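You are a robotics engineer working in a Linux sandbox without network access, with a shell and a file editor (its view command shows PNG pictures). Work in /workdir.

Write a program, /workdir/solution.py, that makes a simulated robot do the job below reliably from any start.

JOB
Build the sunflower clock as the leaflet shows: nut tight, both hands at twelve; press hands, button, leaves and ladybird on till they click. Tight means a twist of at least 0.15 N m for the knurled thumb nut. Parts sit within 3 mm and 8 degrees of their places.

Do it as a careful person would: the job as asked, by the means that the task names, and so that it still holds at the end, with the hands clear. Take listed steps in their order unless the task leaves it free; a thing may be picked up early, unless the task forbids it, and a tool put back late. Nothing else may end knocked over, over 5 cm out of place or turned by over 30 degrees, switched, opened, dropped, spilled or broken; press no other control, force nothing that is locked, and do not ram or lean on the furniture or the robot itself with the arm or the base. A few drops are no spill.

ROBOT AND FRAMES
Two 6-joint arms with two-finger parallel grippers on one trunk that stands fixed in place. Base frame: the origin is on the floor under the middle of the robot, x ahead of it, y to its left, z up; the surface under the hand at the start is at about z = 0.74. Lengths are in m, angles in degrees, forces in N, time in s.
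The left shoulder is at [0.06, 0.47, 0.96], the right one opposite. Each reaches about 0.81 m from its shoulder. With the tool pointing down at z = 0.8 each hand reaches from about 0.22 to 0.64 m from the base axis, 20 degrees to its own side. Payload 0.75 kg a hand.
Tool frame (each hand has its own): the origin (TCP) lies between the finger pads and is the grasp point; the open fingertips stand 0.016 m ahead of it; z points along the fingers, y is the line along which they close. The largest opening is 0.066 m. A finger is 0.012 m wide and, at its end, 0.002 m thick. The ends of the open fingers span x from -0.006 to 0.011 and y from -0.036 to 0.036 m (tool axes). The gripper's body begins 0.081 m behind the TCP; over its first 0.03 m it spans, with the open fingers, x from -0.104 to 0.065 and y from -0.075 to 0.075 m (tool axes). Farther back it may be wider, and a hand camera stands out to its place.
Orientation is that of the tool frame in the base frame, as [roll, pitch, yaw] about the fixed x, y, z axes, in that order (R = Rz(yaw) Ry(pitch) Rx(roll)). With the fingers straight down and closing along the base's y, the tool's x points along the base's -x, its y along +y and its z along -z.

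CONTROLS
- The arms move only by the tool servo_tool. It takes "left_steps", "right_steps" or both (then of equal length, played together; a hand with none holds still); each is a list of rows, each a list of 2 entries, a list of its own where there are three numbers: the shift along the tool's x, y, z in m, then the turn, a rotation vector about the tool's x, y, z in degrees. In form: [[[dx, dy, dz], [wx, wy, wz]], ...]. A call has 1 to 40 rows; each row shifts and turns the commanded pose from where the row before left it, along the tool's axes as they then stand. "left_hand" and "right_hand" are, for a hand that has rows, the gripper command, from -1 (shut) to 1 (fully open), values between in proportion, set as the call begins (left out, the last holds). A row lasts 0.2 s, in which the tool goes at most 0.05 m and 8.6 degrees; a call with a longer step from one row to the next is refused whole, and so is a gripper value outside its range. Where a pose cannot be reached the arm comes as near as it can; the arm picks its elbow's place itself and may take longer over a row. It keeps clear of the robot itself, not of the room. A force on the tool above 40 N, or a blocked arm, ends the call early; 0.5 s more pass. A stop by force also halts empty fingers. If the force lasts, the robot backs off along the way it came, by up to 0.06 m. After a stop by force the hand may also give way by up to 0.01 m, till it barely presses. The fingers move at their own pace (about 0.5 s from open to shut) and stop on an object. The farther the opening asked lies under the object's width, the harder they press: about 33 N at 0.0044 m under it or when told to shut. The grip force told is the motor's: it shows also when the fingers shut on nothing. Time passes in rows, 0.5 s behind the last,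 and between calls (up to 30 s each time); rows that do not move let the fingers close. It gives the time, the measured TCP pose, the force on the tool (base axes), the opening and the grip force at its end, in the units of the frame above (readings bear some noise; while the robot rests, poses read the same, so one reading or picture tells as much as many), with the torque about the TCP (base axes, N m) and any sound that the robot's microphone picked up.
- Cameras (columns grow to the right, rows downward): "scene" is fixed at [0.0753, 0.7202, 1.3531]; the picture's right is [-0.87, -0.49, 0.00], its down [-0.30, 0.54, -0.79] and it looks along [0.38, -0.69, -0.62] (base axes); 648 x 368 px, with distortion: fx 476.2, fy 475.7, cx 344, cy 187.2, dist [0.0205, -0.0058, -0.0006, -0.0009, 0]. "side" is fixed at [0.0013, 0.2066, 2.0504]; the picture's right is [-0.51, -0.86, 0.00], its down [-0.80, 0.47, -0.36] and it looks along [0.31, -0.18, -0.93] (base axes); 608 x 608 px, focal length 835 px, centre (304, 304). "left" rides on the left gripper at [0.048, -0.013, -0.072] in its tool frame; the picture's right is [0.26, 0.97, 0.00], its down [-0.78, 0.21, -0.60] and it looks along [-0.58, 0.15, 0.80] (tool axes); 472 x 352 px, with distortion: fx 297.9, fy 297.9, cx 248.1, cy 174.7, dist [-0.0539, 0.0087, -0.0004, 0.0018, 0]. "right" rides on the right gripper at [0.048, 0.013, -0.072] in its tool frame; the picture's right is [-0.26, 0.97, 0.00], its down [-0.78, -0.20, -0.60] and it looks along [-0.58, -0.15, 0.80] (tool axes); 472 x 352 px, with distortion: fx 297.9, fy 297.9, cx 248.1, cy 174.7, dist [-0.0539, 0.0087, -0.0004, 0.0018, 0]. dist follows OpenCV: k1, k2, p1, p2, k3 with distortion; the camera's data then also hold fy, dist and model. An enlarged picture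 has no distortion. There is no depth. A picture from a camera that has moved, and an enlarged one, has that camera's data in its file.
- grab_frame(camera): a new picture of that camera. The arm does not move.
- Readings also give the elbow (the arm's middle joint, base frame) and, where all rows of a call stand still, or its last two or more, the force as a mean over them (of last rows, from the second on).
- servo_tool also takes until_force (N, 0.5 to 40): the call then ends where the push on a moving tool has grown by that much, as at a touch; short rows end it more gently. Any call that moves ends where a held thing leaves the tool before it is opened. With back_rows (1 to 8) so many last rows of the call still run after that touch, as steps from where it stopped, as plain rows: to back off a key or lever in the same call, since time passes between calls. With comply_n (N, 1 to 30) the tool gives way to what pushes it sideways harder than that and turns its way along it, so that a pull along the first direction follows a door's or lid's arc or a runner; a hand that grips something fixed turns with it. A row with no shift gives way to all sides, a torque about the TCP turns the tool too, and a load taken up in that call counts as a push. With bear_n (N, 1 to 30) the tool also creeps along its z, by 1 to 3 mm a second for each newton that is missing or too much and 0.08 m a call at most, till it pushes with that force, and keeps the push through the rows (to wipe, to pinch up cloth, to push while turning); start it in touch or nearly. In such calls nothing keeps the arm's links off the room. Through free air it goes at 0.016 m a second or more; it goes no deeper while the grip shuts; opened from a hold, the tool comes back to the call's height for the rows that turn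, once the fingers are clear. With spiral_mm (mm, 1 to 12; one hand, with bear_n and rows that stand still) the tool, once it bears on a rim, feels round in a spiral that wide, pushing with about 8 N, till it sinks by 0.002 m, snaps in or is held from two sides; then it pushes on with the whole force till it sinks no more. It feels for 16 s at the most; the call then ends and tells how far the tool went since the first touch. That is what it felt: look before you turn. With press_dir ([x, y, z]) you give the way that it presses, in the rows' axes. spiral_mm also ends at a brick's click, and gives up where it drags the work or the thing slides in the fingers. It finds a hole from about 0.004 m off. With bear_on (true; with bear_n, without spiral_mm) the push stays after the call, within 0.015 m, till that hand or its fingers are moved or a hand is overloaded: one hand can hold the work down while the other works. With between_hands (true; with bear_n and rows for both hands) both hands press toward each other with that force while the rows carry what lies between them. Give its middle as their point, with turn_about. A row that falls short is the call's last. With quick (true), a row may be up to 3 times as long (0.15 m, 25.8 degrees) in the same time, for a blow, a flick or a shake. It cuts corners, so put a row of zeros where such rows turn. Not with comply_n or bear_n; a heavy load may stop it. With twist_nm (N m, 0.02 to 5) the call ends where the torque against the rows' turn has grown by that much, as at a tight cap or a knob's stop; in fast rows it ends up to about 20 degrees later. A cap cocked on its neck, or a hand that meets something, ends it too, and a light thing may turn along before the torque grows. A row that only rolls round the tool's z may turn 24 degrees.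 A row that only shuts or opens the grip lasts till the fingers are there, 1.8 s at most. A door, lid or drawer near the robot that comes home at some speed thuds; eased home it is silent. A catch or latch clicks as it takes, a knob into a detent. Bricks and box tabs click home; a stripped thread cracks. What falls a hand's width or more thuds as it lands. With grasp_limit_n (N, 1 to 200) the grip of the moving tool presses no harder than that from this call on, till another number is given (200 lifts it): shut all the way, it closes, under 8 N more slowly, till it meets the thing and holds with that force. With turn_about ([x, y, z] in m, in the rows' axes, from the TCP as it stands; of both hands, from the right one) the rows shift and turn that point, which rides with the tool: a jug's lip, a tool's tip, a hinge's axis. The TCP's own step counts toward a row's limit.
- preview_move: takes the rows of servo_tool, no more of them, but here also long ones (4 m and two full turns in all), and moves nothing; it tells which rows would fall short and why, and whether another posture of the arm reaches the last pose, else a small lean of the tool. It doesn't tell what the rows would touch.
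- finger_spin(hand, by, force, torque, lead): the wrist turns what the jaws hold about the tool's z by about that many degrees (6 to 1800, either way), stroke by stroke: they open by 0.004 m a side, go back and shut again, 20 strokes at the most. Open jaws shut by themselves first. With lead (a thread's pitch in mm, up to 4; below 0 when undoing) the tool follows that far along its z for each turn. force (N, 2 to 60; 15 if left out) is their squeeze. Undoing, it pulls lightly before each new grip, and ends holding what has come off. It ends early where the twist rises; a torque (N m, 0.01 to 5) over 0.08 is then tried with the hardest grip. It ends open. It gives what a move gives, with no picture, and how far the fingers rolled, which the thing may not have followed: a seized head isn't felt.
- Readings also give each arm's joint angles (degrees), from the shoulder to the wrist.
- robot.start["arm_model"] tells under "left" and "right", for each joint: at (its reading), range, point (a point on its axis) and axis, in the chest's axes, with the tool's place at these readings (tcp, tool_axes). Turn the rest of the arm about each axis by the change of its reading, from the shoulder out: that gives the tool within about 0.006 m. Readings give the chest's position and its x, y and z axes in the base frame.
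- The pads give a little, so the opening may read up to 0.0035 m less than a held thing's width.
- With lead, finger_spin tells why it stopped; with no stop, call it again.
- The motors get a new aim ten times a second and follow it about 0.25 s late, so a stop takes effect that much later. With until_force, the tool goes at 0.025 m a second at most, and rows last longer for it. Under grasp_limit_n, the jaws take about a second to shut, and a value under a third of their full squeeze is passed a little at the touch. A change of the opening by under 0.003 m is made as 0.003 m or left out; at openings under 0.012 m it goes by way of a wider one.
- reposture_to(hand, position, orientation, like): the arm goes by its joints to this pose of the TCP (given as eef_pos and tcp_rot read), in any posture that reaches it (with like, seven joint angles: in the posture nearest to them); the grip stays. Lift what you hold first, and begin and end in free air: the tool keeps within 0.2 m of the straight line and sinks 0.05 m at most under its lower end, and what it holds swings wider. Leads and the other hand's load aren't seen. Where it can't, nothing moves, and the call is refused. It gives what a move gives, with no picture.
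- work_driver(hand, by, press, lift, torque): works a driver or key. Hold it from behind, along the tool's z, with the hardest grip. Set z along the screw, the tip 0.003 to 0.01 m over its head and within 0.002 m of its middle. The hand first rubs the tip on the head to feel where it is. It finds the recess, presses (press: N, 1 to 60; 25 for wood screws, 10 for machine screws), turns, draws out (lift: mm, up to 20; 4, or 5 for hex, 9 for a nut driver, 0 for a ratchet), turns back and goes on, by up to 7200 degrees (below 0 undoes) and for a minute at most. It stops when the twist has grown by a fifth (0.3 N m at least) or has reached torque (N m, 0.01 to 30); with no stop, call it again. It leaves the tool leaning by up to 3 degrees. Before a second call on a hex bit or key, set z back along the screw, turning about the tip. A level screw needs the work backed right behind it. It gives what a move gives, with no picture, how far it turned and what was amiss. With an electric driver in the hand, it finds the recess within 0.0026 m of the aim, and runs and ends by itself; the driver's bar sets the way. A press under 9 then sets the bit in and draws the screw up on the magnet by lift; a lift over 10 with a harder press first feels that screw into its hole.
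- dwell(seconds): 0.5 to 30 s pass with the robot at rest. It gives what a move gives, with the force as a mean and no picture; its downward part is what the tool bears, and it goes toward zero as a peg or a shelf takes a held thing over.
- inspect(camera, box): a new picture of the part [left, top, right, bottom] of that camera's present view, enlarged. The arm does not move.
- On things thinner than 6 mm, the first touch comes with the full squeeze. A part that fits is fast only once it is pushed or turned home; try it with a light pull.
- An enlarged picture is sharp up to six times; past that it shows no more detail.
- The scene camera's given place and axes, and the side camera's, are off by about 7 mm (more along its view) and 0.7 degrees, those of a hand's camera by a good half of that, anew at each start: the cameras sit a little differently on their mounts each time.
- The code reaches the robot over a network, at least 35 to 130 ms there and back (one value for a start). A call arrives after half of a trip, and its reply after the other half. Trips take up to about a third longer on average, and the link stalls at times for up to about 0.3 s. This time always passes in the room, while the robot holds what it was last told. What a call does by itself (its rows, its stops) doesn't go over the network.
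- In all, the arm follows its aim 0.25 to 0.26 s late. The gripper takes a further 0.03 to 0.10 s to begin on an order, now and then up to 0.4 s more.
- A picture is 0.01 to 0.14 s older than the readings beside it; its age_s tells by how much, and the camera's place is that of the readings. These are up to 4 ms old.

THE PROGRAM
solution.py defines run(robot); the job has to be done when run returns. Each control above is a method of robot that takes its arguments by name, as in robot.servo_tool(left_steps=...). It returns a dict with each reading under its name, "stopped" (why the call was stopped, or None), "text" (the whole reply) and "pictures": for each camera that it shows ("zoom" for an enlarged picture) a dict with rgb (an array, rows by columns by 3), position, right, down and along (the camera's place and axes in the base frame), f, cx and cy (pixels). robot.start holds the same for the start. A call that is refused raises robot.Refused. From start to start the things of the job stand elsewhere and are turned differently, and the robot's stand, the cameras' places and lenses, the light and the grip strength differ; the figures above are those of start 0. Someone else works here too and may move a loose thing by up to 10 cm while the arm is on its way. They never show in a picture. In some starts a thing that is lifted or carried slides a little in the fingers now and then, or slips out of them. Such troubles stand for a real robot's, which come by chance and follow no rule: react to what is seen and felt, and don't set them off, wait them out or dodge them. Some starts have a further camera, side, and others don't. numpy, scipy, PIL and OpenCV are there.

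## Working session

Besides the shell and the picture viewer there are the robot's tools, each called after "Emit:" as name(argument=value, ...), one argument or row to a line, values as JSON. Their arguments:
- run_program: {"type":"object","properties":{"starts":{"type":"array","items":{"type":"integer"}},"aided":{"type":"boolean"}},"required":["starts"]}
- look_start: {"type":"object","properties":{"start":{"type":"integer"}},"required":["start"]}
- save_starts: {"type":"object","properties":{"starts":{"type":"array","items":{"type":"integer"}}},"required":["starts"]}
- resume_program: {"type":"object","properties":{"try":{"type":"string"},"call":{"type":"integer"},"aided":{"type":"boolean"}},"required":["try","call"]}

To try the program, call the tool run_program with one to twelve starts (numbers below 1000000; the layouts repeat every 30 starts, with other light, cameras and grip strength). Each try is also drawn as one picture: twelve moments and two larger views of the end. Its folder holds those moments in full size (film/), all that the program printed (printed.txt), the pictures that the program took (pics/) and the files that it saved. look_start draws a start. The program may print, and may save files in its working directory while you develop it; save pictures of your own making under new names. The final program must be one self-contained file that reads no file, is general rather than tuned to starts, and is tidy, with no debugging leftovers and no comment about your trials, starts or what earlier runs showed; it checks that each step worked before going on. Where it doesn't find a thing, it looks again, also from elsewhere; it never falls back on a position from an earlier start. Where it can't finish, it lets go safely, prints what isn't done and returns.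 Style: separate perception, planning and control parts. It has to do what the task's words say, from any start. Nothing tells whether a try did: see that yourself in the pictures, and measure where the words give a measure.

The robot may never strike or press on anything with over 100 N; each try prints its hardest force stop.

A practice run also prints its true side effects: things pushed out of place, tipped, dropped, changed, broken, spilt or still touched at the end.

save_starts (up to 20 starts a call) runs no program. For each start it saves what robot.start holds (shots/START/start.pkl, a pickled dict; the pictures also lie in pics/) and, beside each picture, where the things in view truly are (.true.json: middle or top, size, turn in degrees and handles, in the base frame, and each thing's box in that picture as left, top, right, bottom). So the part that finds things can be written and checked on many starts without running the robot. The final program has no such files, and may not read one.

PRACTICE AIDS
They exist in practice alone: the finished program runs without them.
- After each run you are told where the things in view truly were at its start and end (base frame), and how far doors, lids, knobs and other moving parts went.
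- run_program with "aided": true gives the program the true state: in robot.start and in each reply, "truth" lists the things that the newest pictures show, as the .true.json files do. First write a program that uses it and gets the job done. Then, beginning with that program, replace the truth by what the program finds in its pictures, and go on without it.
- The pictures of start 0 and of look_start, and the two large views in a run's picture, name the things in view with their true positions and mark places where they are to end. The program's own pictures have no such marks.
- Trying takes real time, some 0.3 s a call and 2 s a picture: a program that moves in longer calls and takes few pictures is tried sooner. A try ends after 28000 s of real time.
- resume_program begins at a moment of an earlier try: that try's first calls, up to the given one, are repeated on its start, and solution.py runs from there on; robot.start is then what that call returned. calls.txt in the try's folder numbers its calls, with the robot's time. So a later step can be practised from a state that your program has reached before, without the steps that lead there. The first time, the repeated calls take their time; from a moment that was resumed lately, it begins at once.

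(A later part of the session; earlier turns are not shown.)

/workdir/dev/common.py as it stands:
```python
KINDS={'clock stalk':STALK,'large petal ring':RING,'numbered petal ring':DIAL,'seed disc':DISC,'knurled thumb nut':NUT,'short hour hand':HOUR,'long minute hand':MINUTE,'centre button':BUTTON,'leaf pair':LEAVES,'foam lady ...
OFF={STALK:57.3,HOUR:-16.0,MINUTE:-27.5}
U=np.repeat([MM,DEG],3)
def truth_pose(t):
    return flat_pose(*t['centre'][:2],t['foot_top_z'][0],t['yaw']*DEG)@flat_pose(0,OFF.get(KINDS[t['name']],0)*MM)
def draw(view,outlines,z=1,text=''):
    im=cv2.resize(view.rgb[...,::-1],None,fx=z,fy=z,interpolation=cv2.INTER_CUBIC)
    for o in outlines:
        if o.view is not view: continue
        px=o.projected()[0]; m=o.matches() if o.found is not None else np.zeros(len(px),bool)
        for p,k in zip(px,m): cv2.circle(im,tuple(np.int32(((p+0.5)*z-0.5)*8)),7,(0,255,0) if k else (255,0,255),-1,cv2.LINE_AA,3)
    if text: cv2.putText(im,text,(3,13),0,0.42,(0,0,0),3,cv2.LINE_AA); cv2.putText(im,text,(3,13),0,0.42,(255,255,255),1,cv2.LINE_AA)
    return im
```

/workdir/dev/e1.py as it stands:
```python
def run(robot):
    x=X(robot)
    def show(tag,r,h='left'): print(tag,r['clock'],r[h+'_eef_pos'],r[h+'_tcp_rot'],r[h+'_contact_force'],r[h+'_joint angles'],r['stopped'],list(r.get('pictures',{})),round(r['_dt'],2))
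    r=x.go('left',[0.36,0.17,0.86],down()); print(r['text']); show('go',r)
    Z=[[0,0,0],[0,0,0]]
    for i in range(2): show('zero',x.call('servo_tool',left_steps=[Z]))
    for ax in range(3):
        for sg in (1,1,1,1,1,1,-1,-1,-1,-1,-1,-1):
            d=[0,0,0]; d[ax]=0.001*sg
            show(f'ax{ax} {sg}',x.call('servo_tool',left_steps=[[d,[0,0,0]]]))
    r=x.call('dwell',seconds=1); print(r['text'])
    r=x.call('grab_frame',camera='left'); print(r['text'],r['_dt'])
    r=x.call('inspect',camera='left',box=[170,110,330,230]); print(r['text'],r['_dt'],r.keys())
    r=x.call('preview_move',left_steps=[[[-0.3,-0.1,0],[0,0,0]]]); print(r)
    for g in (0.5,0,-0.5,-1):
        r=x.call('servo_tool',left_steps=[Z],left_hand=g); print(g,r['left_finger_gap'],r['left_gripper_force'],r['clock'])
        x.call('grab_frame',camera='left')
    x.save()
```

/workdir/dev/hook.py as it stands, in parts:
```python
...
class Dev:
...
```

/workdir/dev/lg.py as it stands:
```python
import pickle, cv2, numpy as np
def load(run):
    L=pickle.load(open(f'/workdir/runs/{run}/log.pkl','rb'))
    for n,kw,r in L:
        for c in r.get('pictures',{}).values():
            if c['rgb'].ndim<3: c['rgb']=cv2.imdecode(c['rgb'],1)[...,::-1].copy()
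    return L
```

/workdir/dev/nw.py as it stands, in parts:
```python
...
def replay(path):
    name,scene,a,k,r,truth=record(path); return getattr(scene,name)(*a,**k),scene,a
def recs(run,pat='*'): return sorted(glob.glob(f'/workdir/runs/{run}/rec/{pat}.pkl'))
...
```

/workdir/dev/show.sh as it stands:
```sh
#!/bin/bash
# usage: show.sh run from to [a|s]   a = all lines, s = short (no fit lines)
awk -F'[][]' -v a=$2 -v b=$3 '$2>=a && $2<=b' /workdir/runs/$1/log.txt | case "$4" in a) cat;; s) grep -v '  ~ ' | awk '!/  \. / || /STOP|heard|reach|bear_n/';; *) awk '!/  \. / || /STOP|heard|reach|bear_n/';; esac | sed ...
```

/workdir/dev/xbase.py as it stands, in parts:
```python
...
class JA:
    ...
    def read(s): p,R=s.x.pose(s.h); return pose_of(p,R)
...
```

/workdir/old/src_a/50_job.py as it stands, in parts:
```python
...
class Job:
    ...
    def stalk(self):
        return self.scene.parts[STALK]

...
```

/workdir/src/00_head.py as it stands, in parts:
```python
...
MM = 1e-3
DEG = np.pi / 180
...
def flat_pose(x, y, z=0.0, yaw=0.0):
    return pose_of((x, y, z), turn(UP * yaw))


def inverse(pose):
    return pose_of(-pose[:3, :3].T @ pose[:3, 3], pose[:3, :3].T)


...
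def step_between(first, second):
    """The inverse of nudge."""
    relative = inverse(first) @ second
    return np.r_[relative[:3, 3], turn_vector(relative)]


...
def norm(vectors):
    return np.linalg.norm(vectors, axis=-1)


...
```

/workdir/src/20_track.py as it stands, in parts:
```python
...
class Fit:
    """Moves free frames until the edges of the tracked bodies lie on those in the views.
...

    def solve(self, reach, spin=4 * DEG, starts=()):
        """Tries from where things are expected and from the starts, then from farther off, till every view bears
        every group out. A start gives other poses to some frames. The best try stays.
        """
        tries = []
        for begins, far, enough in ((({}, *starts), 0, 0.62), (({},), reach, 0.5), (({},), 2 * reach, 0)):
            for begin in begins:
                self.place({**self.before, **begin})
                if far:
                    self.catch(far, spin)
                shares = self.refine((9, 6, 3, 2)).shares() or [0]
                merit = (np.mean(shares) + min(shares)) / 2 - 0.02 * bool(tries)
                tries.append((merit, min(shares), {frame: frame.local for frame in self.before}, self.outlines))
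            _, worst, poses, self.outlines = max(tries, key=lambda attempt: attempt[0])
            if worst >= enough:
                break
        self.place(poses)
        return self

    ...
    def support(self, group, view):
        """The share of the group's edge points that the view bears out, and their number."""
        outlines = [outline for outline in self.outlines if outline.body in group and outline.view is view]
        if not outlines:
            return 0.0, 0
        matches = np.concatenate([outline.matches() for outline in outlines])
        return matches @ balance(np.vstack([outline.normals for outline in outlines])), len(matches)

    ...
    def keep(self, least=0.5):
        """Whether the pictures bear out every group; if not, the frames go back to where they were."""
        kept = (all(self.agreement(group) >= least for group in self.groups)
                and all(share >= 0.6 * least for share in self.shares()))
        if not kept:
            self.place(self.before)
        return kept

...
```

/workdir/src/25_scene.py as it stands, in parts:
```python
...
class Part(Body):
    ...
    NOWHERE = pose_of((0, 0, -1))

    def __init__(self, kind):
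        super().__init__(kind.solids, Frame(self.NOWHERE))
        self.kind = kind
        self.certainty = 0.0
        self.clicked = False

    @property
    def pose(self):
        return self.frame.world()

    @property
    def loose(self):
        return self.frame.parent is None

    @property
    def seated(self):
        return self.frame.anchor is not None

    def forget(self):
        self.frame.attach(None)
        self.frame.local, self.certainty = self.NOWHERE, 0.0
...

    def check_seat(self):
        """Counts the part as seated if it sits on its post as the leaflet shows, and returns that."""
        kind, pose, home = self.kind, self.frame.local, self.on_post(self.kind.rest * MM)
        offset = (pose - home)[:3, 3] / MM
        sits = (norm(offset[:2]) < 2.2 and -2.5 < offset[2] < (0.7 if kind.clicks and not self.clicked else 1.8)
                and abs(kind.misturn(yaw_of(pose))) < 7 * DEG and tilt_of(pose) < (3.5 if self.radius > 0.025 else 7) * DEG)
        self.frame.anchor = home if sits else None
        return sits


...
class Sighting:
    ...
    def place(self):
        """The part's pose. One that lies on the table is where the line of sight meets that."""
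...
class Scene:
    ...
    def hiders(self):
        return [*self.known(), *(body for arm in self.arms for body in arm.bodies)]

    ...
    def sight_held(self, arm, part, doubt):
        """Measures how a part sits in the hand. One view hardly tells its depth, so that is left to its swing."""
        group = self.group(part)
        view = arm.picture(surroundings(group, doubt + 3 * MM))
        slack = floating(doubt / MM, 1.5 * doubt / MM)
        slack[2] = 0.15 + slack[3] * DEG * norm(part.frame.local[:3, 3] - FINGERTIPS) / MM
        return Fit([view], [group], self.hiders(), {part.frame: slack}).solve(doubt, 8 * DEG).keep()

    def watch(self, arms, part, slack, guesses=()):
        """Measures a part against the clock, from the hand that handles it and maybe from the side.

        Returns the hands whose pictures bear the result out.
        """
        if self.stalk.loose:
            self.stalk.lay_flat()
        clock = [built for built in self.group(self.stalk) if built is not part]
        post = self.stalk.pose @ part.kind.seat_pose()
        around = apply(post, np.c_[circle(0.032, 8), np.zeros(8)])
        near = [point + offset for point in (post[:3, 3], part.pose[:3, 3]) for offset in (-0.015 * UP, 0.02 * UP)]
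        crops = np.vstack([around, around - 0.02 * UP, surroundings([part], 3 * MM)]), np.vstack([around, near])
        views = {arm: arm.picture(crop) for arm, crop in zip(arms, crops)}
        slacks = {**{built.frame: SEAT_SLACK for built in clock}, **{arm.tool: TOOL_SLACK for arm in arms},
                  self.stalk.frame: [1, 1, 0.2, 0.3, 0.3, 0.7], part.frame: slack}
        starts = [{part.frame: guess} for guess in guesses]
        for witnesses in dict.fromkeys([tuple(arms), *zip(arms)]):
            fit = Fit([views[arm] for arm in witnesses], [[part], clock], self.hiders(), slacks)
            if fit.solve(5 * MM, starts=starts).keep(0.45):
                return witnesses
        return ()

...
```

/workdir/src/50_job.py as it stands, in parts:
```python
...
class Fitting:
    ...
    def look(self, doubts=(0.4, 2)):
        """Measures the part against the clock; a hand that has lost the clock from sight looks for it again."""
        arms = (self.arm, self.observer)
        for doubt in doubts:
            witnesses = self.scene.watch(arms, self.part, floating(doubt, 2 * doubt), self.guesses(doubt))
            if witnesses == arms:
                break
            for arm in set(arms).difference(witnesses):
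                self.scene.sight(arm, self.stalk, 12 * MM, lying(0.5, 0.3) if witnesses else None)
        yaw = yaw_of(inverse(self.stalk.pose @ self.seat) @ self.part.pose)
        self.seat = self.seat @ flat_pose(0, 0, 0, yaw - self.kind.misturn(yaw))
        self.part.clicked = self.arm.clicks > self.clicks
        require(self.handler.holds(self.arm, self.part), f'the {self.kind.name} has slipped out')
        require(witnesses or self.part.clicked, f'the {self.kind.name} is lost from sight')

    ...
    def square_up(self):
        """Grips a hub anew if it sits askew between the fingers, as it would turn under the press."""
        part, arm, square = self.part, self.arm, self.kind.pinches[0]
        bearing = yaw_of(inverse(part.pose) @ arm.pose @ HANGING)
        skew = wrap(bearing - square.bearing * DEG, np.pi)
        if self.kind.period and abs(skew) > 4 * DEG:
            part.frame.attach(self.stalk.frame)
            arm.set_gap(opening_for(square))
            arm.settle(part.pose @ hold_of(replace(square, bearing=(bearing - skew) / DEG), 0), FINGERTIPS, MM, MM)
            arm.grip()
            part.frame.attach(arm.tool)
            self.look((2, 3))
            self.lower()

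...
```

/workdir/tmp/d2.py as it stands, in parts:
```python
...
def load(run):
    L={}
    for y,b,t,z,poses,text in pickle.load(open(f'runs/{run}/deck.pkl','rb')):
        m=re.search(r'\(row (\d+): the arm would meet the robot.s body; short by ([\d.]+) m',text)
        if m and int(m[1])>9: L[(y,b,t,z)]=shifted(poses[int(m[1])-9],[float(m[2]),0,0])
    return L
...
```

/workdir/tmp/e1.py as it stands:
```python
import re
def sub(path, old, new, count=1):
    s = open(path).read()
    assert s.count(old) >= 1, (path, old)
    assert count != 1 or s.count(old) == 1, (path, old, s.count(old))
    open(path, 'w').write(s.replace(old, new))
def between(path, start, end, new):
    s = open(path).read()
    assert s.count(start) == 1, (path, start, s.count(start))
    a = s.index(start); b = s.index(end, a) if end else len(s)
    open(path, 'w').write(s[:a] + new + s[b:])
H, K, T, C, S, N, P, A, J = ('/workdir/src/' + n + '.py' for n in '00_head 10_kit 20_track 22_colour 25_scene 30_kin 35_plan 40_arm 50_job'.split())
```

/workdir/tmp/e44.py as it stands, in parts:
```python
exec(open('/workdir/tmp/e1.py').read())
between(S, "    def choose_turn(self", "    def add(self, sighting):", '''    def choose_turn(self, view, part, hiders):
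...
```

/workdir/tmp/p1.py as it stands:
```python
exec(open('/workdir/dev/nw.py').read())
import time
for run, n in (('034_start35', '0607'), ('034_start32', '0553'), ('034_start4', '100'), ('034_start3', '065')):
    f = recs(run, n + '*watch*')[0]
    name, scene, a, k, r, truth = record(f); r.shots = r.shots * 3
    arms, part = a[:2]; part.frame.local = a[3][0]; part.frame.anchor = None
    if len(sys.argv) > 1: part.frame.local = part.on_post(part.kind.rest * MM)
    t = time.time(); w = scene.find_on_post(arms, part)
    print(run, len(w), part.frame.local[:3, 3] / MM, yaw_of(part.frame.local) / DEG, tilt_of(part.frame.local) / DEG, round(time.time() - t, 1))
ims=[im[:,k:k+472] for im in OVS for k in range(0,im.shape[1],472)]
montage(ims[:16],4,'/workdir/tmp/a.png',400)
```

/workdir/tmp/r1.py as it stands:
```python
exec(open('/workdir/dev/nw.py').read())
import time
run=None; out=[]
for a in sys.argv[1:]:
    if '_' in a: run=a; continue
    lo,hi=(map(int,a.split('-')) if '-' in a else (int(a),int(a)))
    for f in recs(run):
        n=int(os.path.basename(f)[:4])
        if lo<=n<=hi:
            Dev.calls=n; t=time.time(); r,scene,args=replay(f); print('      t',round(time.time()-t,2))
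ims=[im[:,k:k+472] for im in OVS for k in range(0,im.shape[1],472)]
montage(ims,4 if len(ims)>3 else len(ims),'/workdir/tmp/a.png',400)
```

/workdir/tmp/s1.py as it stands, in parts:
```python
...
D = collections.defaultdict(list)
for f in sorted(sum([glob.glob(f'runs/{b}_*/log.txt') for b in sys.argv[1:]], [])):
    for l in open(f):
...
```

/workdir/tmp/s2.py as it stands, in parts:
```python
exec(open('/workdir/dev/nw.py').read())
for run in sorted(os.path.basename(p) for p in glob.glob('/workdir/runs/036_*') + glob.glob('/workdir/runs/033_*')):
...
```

```bash
cd /workdir; dev/show.sh 036_start61 922 952 a | grep -v -E 'settled' | cut -c1-150; echo; dev/show.sh 036_start62 885 903 a | cut -c1-150; echo; dev/show.sh 030_start25 1085 1097 a | cut -c1-150
```

```text
[922] . repost l 0 {'hand': 'left', 'position': [0.2870111621995232, 0.1535065723719613, 0.8906109046420263], 'orientation': [-178.32899190108907, 44.
[923] . servo_ l 26 t 1171.00 F [0.7, 0.3, -1.8] M [-0.04, -0.12, 0.0] gap 39.40 
[924] . repost r 0 {'hand': 'right', 'position': [0.3121650264292731, 0.0038139687391220874, 0.8947664905071103], 'orientation': [-178.25912612649637,
[925] . servo_ r 20 t 1176.50 F [1.0, -0.5, 1.7] M [-0.07, 0.09, 0.0] gap 50.20 
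[926] . servo_ r 2 {'right_hand': 0.09} t 1177.70 F [1.3, 0.7, 0.8] [0.31, -0.03, 1.73] M [-0.05, 0.12, -0.06] gap 36.20 
[928] ~ sight_hour 0.95 tries 1
[931] . servo_ r 6 t 1182.20 F [-0.7, -0.3, 2.2] M [-0.03, 0.13, -0.05] gap 36.20 
[932] . servo_ r 1 t 1183.00 F [-0.3, -0.1, 0.1] M [-0.01, 0.11, -0.06] gap 36.20 
[934] ~ sight_hour 0.94 tries 1
[935] . servo_ r 3 t 1185.50 F [0.3, -0.5, 2.3] M [-0.08, 0.12, -0.03] gap 36.20 
[937] ~ sight_hour 0.93 tries 1
[938] . servo_ r 2 {'right_hand': -1.0, 'grasp_limit_n': 200} t 1188.00 F [-0.6, -0.1, 3.5] [-0.23, -0.1, 2.52] M [0.02, 0.0, 0.05] gap 15.90 
[940] ~ sight_hour 0.63 tries 1
[941] . servo_ r 2 t 1190.30 F [0.8, -0.3, -2.6] M [0.07, -0.11, 0.03] gap 15.90 
[943] ~ sight_held_hour 0.67 tries 1
[943] hold [0.2 0.3 -0.6 -0.1 -1.2 0.1] gap 15.9
[944] . repost r 0 {'hand': 'right', 'position': [0.41452844418481993, -0.21597812794407845, 0.7991370464403037], 'orientation': [-179.97101669178537,
[945] . servo_ r 34 t 1200.30 F [-3.5, -5.3, 0.0] M [0.09, -0.08, -0.03] gap 15.10 
[947] ? FAILED sight_held_hour 0.27 tries 3
[949] ? FAILED sight_held_hour 0.29 tries 3
[949] hold [0.2 0.3 -0.6 -0.1 -1.2 0.1] gap 15.1
[949] !! setback step the hour hand has slid
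[950] truth stalk [312.89 5.17 740.] -167.00 tilt 0 mine [315.48 6.24 740.] -167.47
[950] truth hour hand [-2.81 -0.15 110.] 23.0 tilt 1 age 0 mine [2.72 -0.34 17.08] 107.6 178.9
[950] >> let_go left
[951] . servo_ l 2 {'left_hand': 0.5} t 1204.50 F [3.6, -0.3, 1.4] [2.3, 0.21, 0.81] M [-0.02, 0.1, 0.02] gap 49.40 
[952] . servo_ l 1 t 1205.30 F [0.6, 0.0, -1.1] M [-0.01, -0.11, -0.01] gap 49.40 
[952] >> let_go right

[885] . servo_ r 6 t 1113.80 F [1.7, 1.5, 1.6] M [-0.07, 0.1, -0.02] gap 36.40 
[885] settled [0.2 -1.4 -1.3] 0.1
[887] ~ sight_hour 0.93 tries 1
[888] . servo_ r 2 t 1116.10 F [-2.6, -3.6, 1.3] M [-0.07, 0.08, 0.02] gap 36.40 
[888] settled [-0.2 0.1 -0.1] 0.3
[890] ~ sight_hour 0.93 tries 1
[891] . servo_ r 2 {'right_hand': -1.0, 'grasp_limit_n': 200} t 1119.00 F [0.5, 0.0, 2.4] [-0.05, -0.11, 1.74] M [-0.04, 0.13, -0.02] gap 16.40 
[893] ~ sight_hour 0.88 tries 1
[894] . servo_ r 2 t 1121.20 F [1.4, 1.1, -2.7] M [0.11, -0.09, -0.02] gap 16.40 
[896] ~ sight_held_hour 0.91 tries 1
[896] hold [0. 0.2 -0.4 0.4 0.2 0.1] gap 16.4
[897] . repost r 0 {'hand': 'right', 'position': [0.49055355894092983, -0.11572503026037356, 0.8001974486548795], 'orientation': [-176.73393902455263,
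[898] . servo_ r 39 t 1132.50 F [3.4, 6.0, -0.9] M [-0.12, 0.02, 0.03] gap 15.80 
[900] ? FAILED sight_held_hour 0.43 tries 3
[902] ? FAILED sight_held_hour 0.44 tries 3
[902] hold [0. 0.2 -0.4 0.4 0.2 0.1] gap 15.8
[902] !! setback step the hour hand has slid
[903] truth stalk [349.91 1.95 740.] -168.00 tilt 0 mine [348.14 4.12 740.] -165.98
[903] truth hour hand [1.15 -1.39 114.] 29.0 tilt 2 age 0 mine [3.08 -0.14 18.4] 162.1 178.9
[903] >> let_go left

[1085] . servo_ r 2 {'right_hand': -1.0, 'grasp_limit_n': 200} t 1294.30 F [0.9, 0.5, 0.1] [1.37, 1.27, -0.93] M [0.12, -0.07, 0.0] gap 16.30 
[1087] ~ sight_hour 0.76 tries 1
[1088] . servo_ r 1 t 1296.30 F [-0.8, -0.2, -2.5] M [0.05, -0.05, -0.02] gap 16.30 
[1090] ~ sight_held_hour 0.87 tries 1
[1090] hold [-0.1 -0. 0.3 0.8 -0.1 -0.1] gap 16.3
[1091] . repost r 0 {'hand': 'right', 'position': [0.32575773619673626, -0.24025729438025428, 0.8031646913788476], 'orientation': [-177.88208454383425
[1092] . servo_ r 31 t 1306.00 F [-4.2, -6.7, -0.9] M [0.1, -0.07, -0.01] gap 15.50 
[1094] ? FAILED sight_held_hour 0.37 tries 3
[1096] ? FAILED sight_held_hour 0.49 tries 3
[1096] hold [-0.1 -0. 0.3 0.8 -0.1 -0.1] gap 15.5
[1096] !! setback step the hour hand has slid
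[1097] truth stalk [353.83 -5.35 740.] -165.00 tilt 0 mine [354.79 -2.21 740.] -165.48
[1097] truth hour hand [3.5 0.86 106.] -21.0 tilt 1 age 0 mine [3.64 -0.31 19.45] -95.3 179.4
[1097] >> let_go left
```

```bash
cd /workdir; grep -H -E 'FAILED (sight|calib)' runs/03[236]_*/log.txt | sed -E 's#runs/##; s#/log.txt##; s/ +\? FAILED//' | awk '{print $2, $3, $1}' | sort | awk '{a[$1]=a[$1]" "$2"@"substr($3,3)} END{for(k in a) print k":"a[k]}' | sed -E 's/_start/_/g' | fold -w 220
```

```text
sight_held_leaves: 0.22@2_23:[1549] 0.29@3_37:[1232] 0.29@3_37:[1234] 0.49@3_28:[1520] 0.49@3_31:[1001]
sight_seed: 0.01@2_16:[443] 0.02@6_68:[477] 0.04@2_21:[376] 0.05@2_16:[445] 0.06@2_21:[378] 0.16@6_68:[479] 0.37@6_68:[648] 0.46@6_70:[218]
sight_stalk: 0.05@2_18:[269] 0.10@2_18:[267] 0.13@2_5:[1010] 0.14@2_18:[810] 0.14@6_65:[658] 0.15@2_20:[287] 0.15@2_20:[289] 0.15@2_21:[822] 0.15@2_5:[1018] 0.16@2_23:[1091] 0.16@6_69:[821] 0.17@2_24:[717] 0.18@3_35:[669
] 0.18@3_39:[643] 0.18@3_53:[684] 0.19@6_62:[761] 0.19@6_67:[861] 0.20@2_5:[1016] 0.20@3_37:[839] 0.20@6_71:[685] 0.22@2_4:[638] 0.22@2_5:[1008] 0.23@2_20:[784] 0.24@3_29:[772] 0.24@6_60:[650] 0.25@3_28:[1094] 0.25@6_64:
[622] 0.27@3_38:[822] 0.27@6_66:[849] 0.30@6_63:[688] 0.36@2_5:[1302] 0.36@6_70:[657] 0.39@2_16:[796] 0.40@2_21:[224] 0.40@2_5:[1299] 0.40@3_30:[425] 0.42@2_5:[1297] 0.42@3_30:[427] 0.42@3_30:[435] 0.45@6_62:[218] 0.47@3
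_28:[475]
sight_held_hour: 0.27@6_61:[947] 0.29@6_61:[949] 0.43@6_62:[900] 0.44@6_62:[902] 0.48@6_69:[988]
sight_button: 0.33@3_38:[1122] 0.44@6_68:[1221]
sight_thumb: 0.00@3_54:[195] 0.00@3_54:[197] 0.00@6_62:[556] 0.00@6_67:[597] 0.00@6_67:[599] 0.02@6_62:[558] 0.47@2_23:[826] 0.48@6_66:[586] 0.50@3_53:[523]
sight_held_seed: 0.36@3_37:[437]
sight_held_ladybird: 0.41@6_67:[1335] 0.44@6_67:[1337]
sight_ladybird: 0.35@6_70:[1120] 0.38@6_68:[1405] 0.43@6_67:[1332] 0.43@6_68:[1376] 0.46@3_53:[1199] 0.48@2_23:[1626] 0.48@3_35:[1134] 0.50@6_61:[1367] 0.50@6_67:[1427]
sight_held_stalk: 0.29@3_38:[278] 0.35@2_23:[244] 0.45@2_23:[406]
sight_held_large: 0.22@3_33:[359] 0.22@3_33:[361]
sight_leaves: 0.48@3_28:[1517] 0.48@3_31:[998]
sight_held_thumb: 0.09@6_66:[615] 0.11@2_23:[660] 0.13@6_66:[617] 0.14@2_23:[662] 0.39@3_38:[742] 0.44@3_35:[565]
sight_held_numbered: 0.16@6_61:[362] 0.17@6_61:[364] 0.27@6_69:[545]
sight_numbered: 0.04@2_5:[346] 0.04@2_5:[348] 0.26@3_28:[821] 0.32@3_28:[791]
sight_large: 0.03@6_69:[317] 0.05@6_69:[315] 0.08@3_29:[320] 0.09@3_29:[322]
```

```bash
cd /workdir; cat > tmp/e9.py <<'EOF'
exec(open('/workdir/tmp/e1.py').read())
between(T, '    def solve(self, reach, spin=4 * DEG, starts=()):', '            for begin in begins:', '''    def solve(self, reach, spin=4 * DEG, starts=(), further=()):
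        """Tries from where things are expected and from the starts, then from further starts and from farther off,
        till every view bears every group out. A start gives other poses to some frames. The best try stays.
        """
        tries = []
        for begins, far, enough in ((({}, *starts), 0, 0.62), (further, 0, 0.62), ([{}], reach, 0.5), ([{}], 2 * reach, 0)):
''')
sub(S, '''    def check_seat(self):''', '''    def swivels(self):
        """Starts for a fit, in case a part with a hub has turned about that: its hub alone would bear a wrong turn out."""
        angles = np.setdiff1d(np.arange(-36, 37, 6), 0) if self.kind.has_hub else ()
        return [{self.frame: self.frame.local @ flat_pose(0, 0, 0, angle * DEG)} for angle in angles]

    def check_seat(self):''')
sub(K, '''    @property
    def tip(self):''', '''    @property
    def has_hub(self):
        """Whether it is held by a round hub from which arms stand out."""
        return self.clicks and self.period > 0

    @property
    def tip(self):''')
sub(S, '''        return Fit([view], [group], self.hiders(), {part.frame: slack}).solve(doubt, 8 * DEG).keep()''',
'''        fit = Fit([view], [group], self.hiders(), {part.frame: slack}).solve(doubt, 8 * DEG, further=part.swivels())
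        return fit.keep(0.5 if part.kind.period else 0.4)''')
sub(S, '''        Returns the hands whose pictures bear the result out.
''', '''        Returns the hands whose pictures bear the result out, each with how well it does so for the part.
''')
sub(S, '''            if fit.solve(5 * MM, starts=starts).keep(0.45):
                return witnesses
        return ()''', '''            if fit.solve(5 * MM, starts=starts, further=part.swivels()).keep(0.45):
                return {arm: fit.support([part], views[arm])[0] for arm in witnesses}
        return {}''')
sub(J, '''            if witnesses == arms:
                break''', '''            if len(witnesses) == 2 and witnesses[self.arm] > 0.55:
                break''')
sub(J, '''        if self.kind.period and abs(skew) > 4 * DEG:''', '''        if self.kind.has_hub and abs(skew) > 4 * DEG:''')
EOF
python3 tmp/e9.py; python3 tmp/r1.py 036_start66 1023 1040 1090 036_start61 946 036_start62 899 030_start25 1093 1095 033_start37 1231 032_start18 973 2>&1 | grep -v '^ *t '; ls runs/036_start66/rec | awk -F_ '$1>=1020 && $1<=1094' | tr '\n' ' '
```

```text
[1023]   ~ watch_hour+stalk 0.35 0.81 0.58 0.75 tries 15
[1090]   ~ watch_hour+stalk 0.80 0.85 0.81 0.75 tries 16
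[946]   ? FAILED sight_held_hour 0.45 tries 15
[899]   ~ sight_held_hour 0.51 tries 14
[1093]   ~ sight_held_hour 0.74 tries 13
[1095]   ~ sight_held_hour 0.79 tries 13
[1231]   ~ sight_held_leaf 0.71 tries 13
[973]   ~ watch_hour+stalk 0.46 0.83 0.49 0.79 tries 19
1023_watch_hour.pkl 1028_watch_hour.pkl 1032_sight_stalk.pkl 1034_watch_hour.pkl 1038_sight_stalk.pkl 1041_watch_hour.pkl 1048_watch_hour.pkl 1052_sight_stalk.pkl 1054_watch_hour.pkl 1059_watch_hour.pkl 1063_sight_stalk.pkl 1065_watch_hour.pkl 1069_sight_stalk.pkl 1072_watch_hour.pkl 1078_watch_hour.pkl 1082_sight_stalk.pkl 1084_watch_hour.pkl 1090_watch_hour.pkl 
```

View /workdir/tmp/a.png

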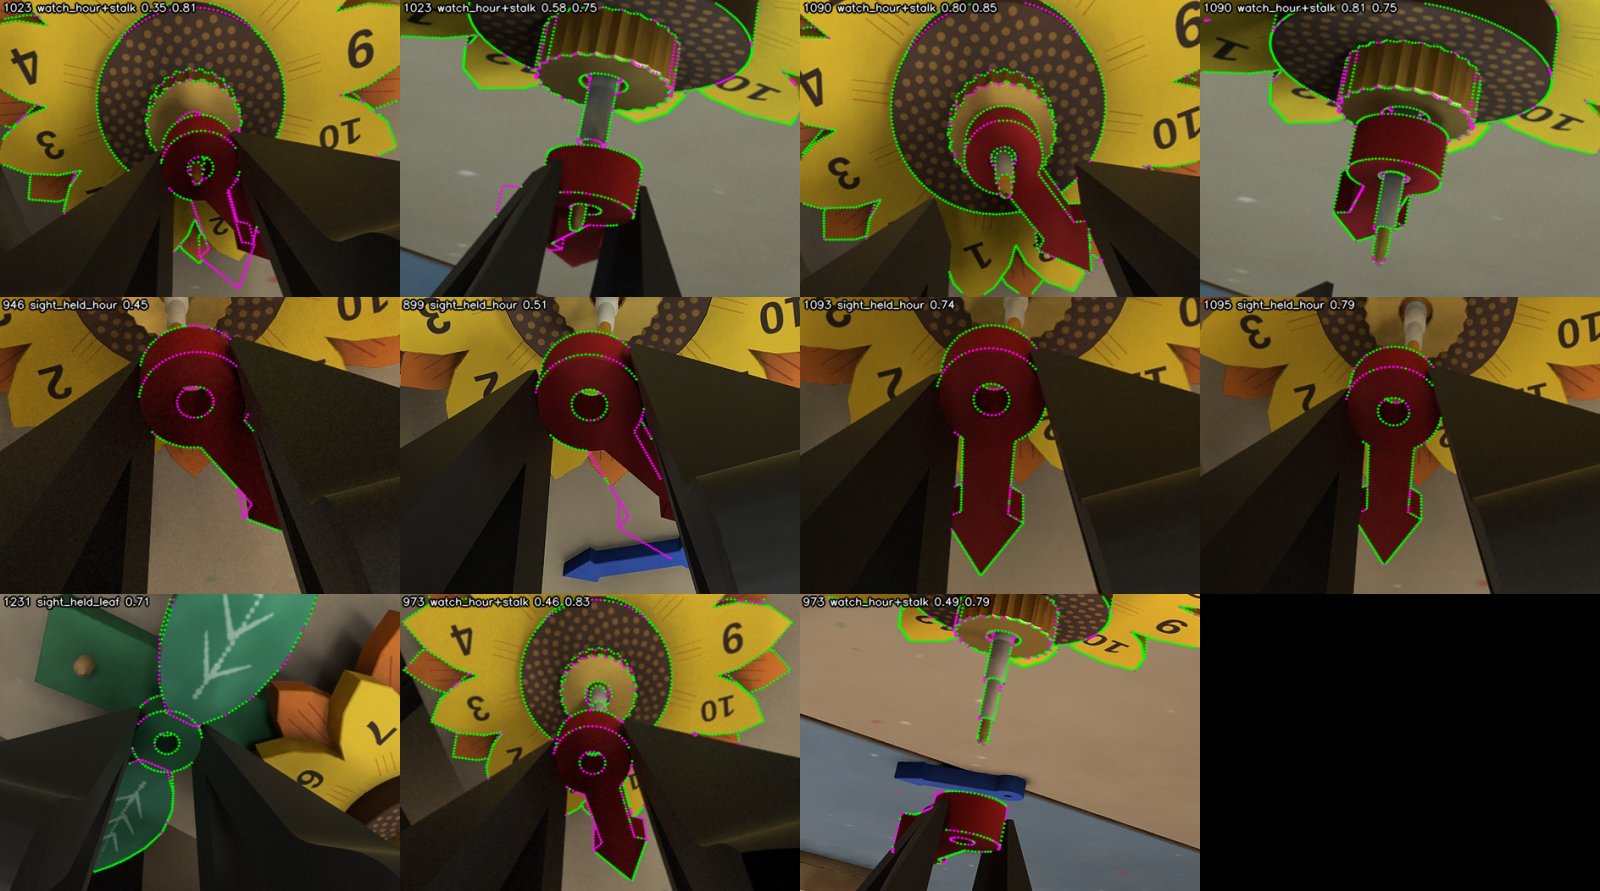

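```bash
cd /workdir; cat > tmp/c1.py <<'EOF'
exec(open('/workdir/dev/nw.py').read())
import io
Dev.log = io.StringIO(); _picture = lambda f, l: None
out = {}
for run in sys.argv[2:]:
    for f in recs(run, '*watch*'):
        if 'thumb' in f and int(os.path.basename(f)[:4]) % 4: continue
        try: r, scene, a = replay(f)
        except Exception as e: print(f, repr(e)); continue
        p = a[1]; out[run[-7:] + ' ' + os.path.basename(f)[:-4]] = (inverse(scene.stalk.pose) @ p.pose, [round(v, 2) for v in r.values()])
pickle.dump(out, open(sys.argv[1], 'wb'))
EOF
(python3 tmp/c1.py tmp/old_a.pkl 036_start61 036_start64 & python3 tmp/c1.py tmp/old_b.pkl 036_start67 036_start66; wait) 2>&1 | tail -5
cat > tmp/e9.py <<'EOF'
exec(open('/workdir/tmp/e1.py').read())
sub(T, '''        till every view bears every group out. A start gives other poses to some frames. The best try stays.
        """
        tries = []''', '''        till every view bears every group out. A start has some frames expected at other poses. The best try stays.
        """
        tries, priors = [], self.priors''')
sub(T, '''                self.place({**self.before, **begin})
''', '''                self.place({**self.before, **begin})
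                self.priors = {**priors, **begin}
''')
EOF
python3 tmp/e9.py; time (python3 tmp/c1.py tmp/new_a.pkl 036_start61 036_start64 & python3 tmp/c1.py tmp/new_b.pkl 036_start67 036_start66; wait) 2>&1 | tail -5
```

```text
Still running in the background as job /tmp/bash_jobs.1000/76352e663b03 (pid 12242).
```

```bash
cd /workdir; cat > tmp/c2.py <<'EOF'
exec(open('/workdir/dev/nw.py').read())
L = lambda n: {**pickle.load(open(f'tmp/{n}_a.pkl', 'rb')), **pickle.load(open(f'tmp/{n}_b.pkl', 'rb'))}
o, n = L('old'), L('new'); print(len(o))
for k in o:
    d = step_between(o[k][0], n[k][0]) / U
    if norm(d[:3]) > 0.3 or norm(d[3:]) > 1: print(k, d.round(1), o[k][1], n[k][1], 'new', (n[k][0][:3, 3] / MM).round(1))
EOF
python3 tmp/c2.py | sed 's/np.float64//g'; python3 tmp/r1.py 036_start61 946 036_start62 899 | grep -v '^ *t '; python3 tmp/p1.py
```

```text
[946]   ~ sight_held_hour 0.63 tries 13
[899]   ~ sight_held_hour 0.83 tries 13
[0]   ~ watch_large+stalk 0.94 0.61 0.66 0.56 tries 4
[0]   ~ watch_large+stalk 0.95 0.64 0.74 0.48 tries 3
034_start35 2 [ 4.5  -0.21 38.56] -3.379874162012646 21.757741411677944 2.7
[0]   ~ watch_large+stalk 0.96 0.66 0.78 0.34 tries 5
[0]   ~ watch_large+stalk 0.96 0.65 0.79 0.40 tries 3
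034_start32 2 [-3.69 -6.14 41.1 ] -1.8204137571232928 17.307081455315807 3.3
[0]   ~ watch_numbered+stalk 0.93 0.79 0.68 0.72 tries 3
[0]   ~ watch_numbered+stalk 0.93 0.79 0.67 0.69 tries 1
034_start4 2 [ 6.98 -0.25 41.39] 1.099870816848926 7.309857873261004 1.8
[0]   ~ watch_numbered+stalk 0.95 0.82 0.67 0.55 tries 4
[0]   ~ watch_numbered+stalk 0.95 0.83 0.80 0.54 tries 2
034_start3 2 [ 7.92 -2.68 41.64] 0.3580922603181319 7.752835066651757 3.2Traceback (most recent call last):
  File "/workdir/tmp/c2.py", line 3, in <module>
    o, n = L('old'), L('new'); print(len(o))
                     ~^^^^^^^
  File "/workdir/tmp/c2.py", line 2, in <lambda>
    L = lambda n: {**pickle.load(open(f'tmp/{n}_a.pkl', 'rb')), **pickle.load(open(f'tmp/{n}_b.pkl', 'rb'))}
                                                                              ~~~~^^^^^^^^^^^^^^^^^^^^^^^^
FileNotFoundError: [Errno 2] No such file or directory: 'tmp/new_b.pkl'
```

```bash
cd /workdir; python3 tmp/c2.py | sed 's/np.float64//g' | cut -c1-170
```

```text
277
start61 0295_watch_large [ 1.   1.   0.7 -0.2 -1.3  0.4] [(0.33), (0.62)] [(0.83), (0.64)] new [-0.5 -1.  42.3]
start61 0308_watch_large [ 0.4  0.4  0.2  0.1 -0.4 -0.1] [(0.33), (0.79)] [(0.32), (0.78)] new [-0.3 -1.  39.1]
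start61 0318_watch_large [ 0.6  0.8  1.  -0.1 -0.5  0.8] [(0.8)] [(0.75), (0.37)] new [-0.5 -0.7 24.7]
start64 0385_watch_numbered [ 0.4 -0.2  1.4 -0.1 -1.  -0.1] [(0.27), (0.79)] [(0.79), (0.66)] new [ 0.7 -0.1 41.9]
start64 0391_watch_numbered [ 0.1 -0.3  0.2  0.2 -0.1 -0.1] [(0.45), (0.83)] [(0.81), (0.66)] new [ 0.5 -0.4 37.3]
start64 0396_watch_numbered [ 0.1 -0.5  0.1  0.3 -0.1 -0.2] [(0.46), (0.83)] [(0.82), (0.82)] new [ 0.6 -0.7 34.4]
start67 0387_watch_numbered [-0.1 -0.6  1.5  1.   0.5 -0.2] [(0.34), (0.67)] [(0.71), (0.68)] new [ 1.2  0.1 43.7]
start66 0451_watch_numbered [-0.   0.4 -0.2  0.1  0.   0. ] [(0.9), (0.71)] [(0.91), (0.71)] new [ 0.1  0.9 32.7]
start66 1023_watch_hour [ 0.1 -0.1 -0.1 -0.9 -0.2 22.2] [(0.35), (0.58)] [(0.72), (0.76)] new [-1.  -0.8 81.4]
start66 1028_watch_hour [-0.   0.2 -0.1 -1.7  0.6 22. ] [(0.55)] [(0.71), (0.57)] new [ 0.3  0.3 72.6]
start66 1054_watch_hour [ 0.1  0.1 -0.3  0.5  0.   0.3] [(0.72), (0.43)] [(0.71), (0.39)] new [-0.4  0.1 73. ]
start66 1059_watch_hour [-1.3  0.4 -0.3 -0.5 -0.5 17.3] [(0.53)] [(0.67), (0.69)] new [-1.2 -0.7 70.6]
start66 1072_watch_hour [-0.4  0.1  0.1  0.3  0.  15. ] [(0.34), (0.6)] [(0.67), (0.61)] new [-0.7 -0.1 70.7]
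start66 1078_watch_hour [ 0.1  1.3 -0.5 -0.3 -0.1 35.9] [(0.57)] [(0.57), (0.62)] new [-0.8 -0.  69.2]
```

```bash
cd /workdir; ls; cat dev/build.sh; wc -l src/*; ls runs | tail -20
```

```text
__pycache__
dev
old
pics
runs
shots
solution.py
src
start0
tmp
#!/bin/bash
# usage: dev/build.sh [experiment.py]
cd /workdir
if [ -z "$1" ]; then cat src/*.py > solution.py; else cat src/*.py dev/common.py dev/hook.py "$1" > solution.py; fi
python3 -m py_compile solution.py && wc -l solution.py
   256 src/00_head.py
   197 src/10_kit.py
   316 src/20_track.py
   126 src/22_colour.py
   394 src/25_scene.py
    75 src/30_kin.py
   298 src/35_plan.py
   233 src/40_arm.py
   506 src/50_job.py
  2401 total
034_start53
034_start7
035_start1
035_start3
035_start32
035_start35
035_start39
035_start4
036_start60
036_start61
036_start62
036_start63
036_start64
036_start65
036_start66
036_start67
036_start68
036_start69
036_start70
036_start71
```

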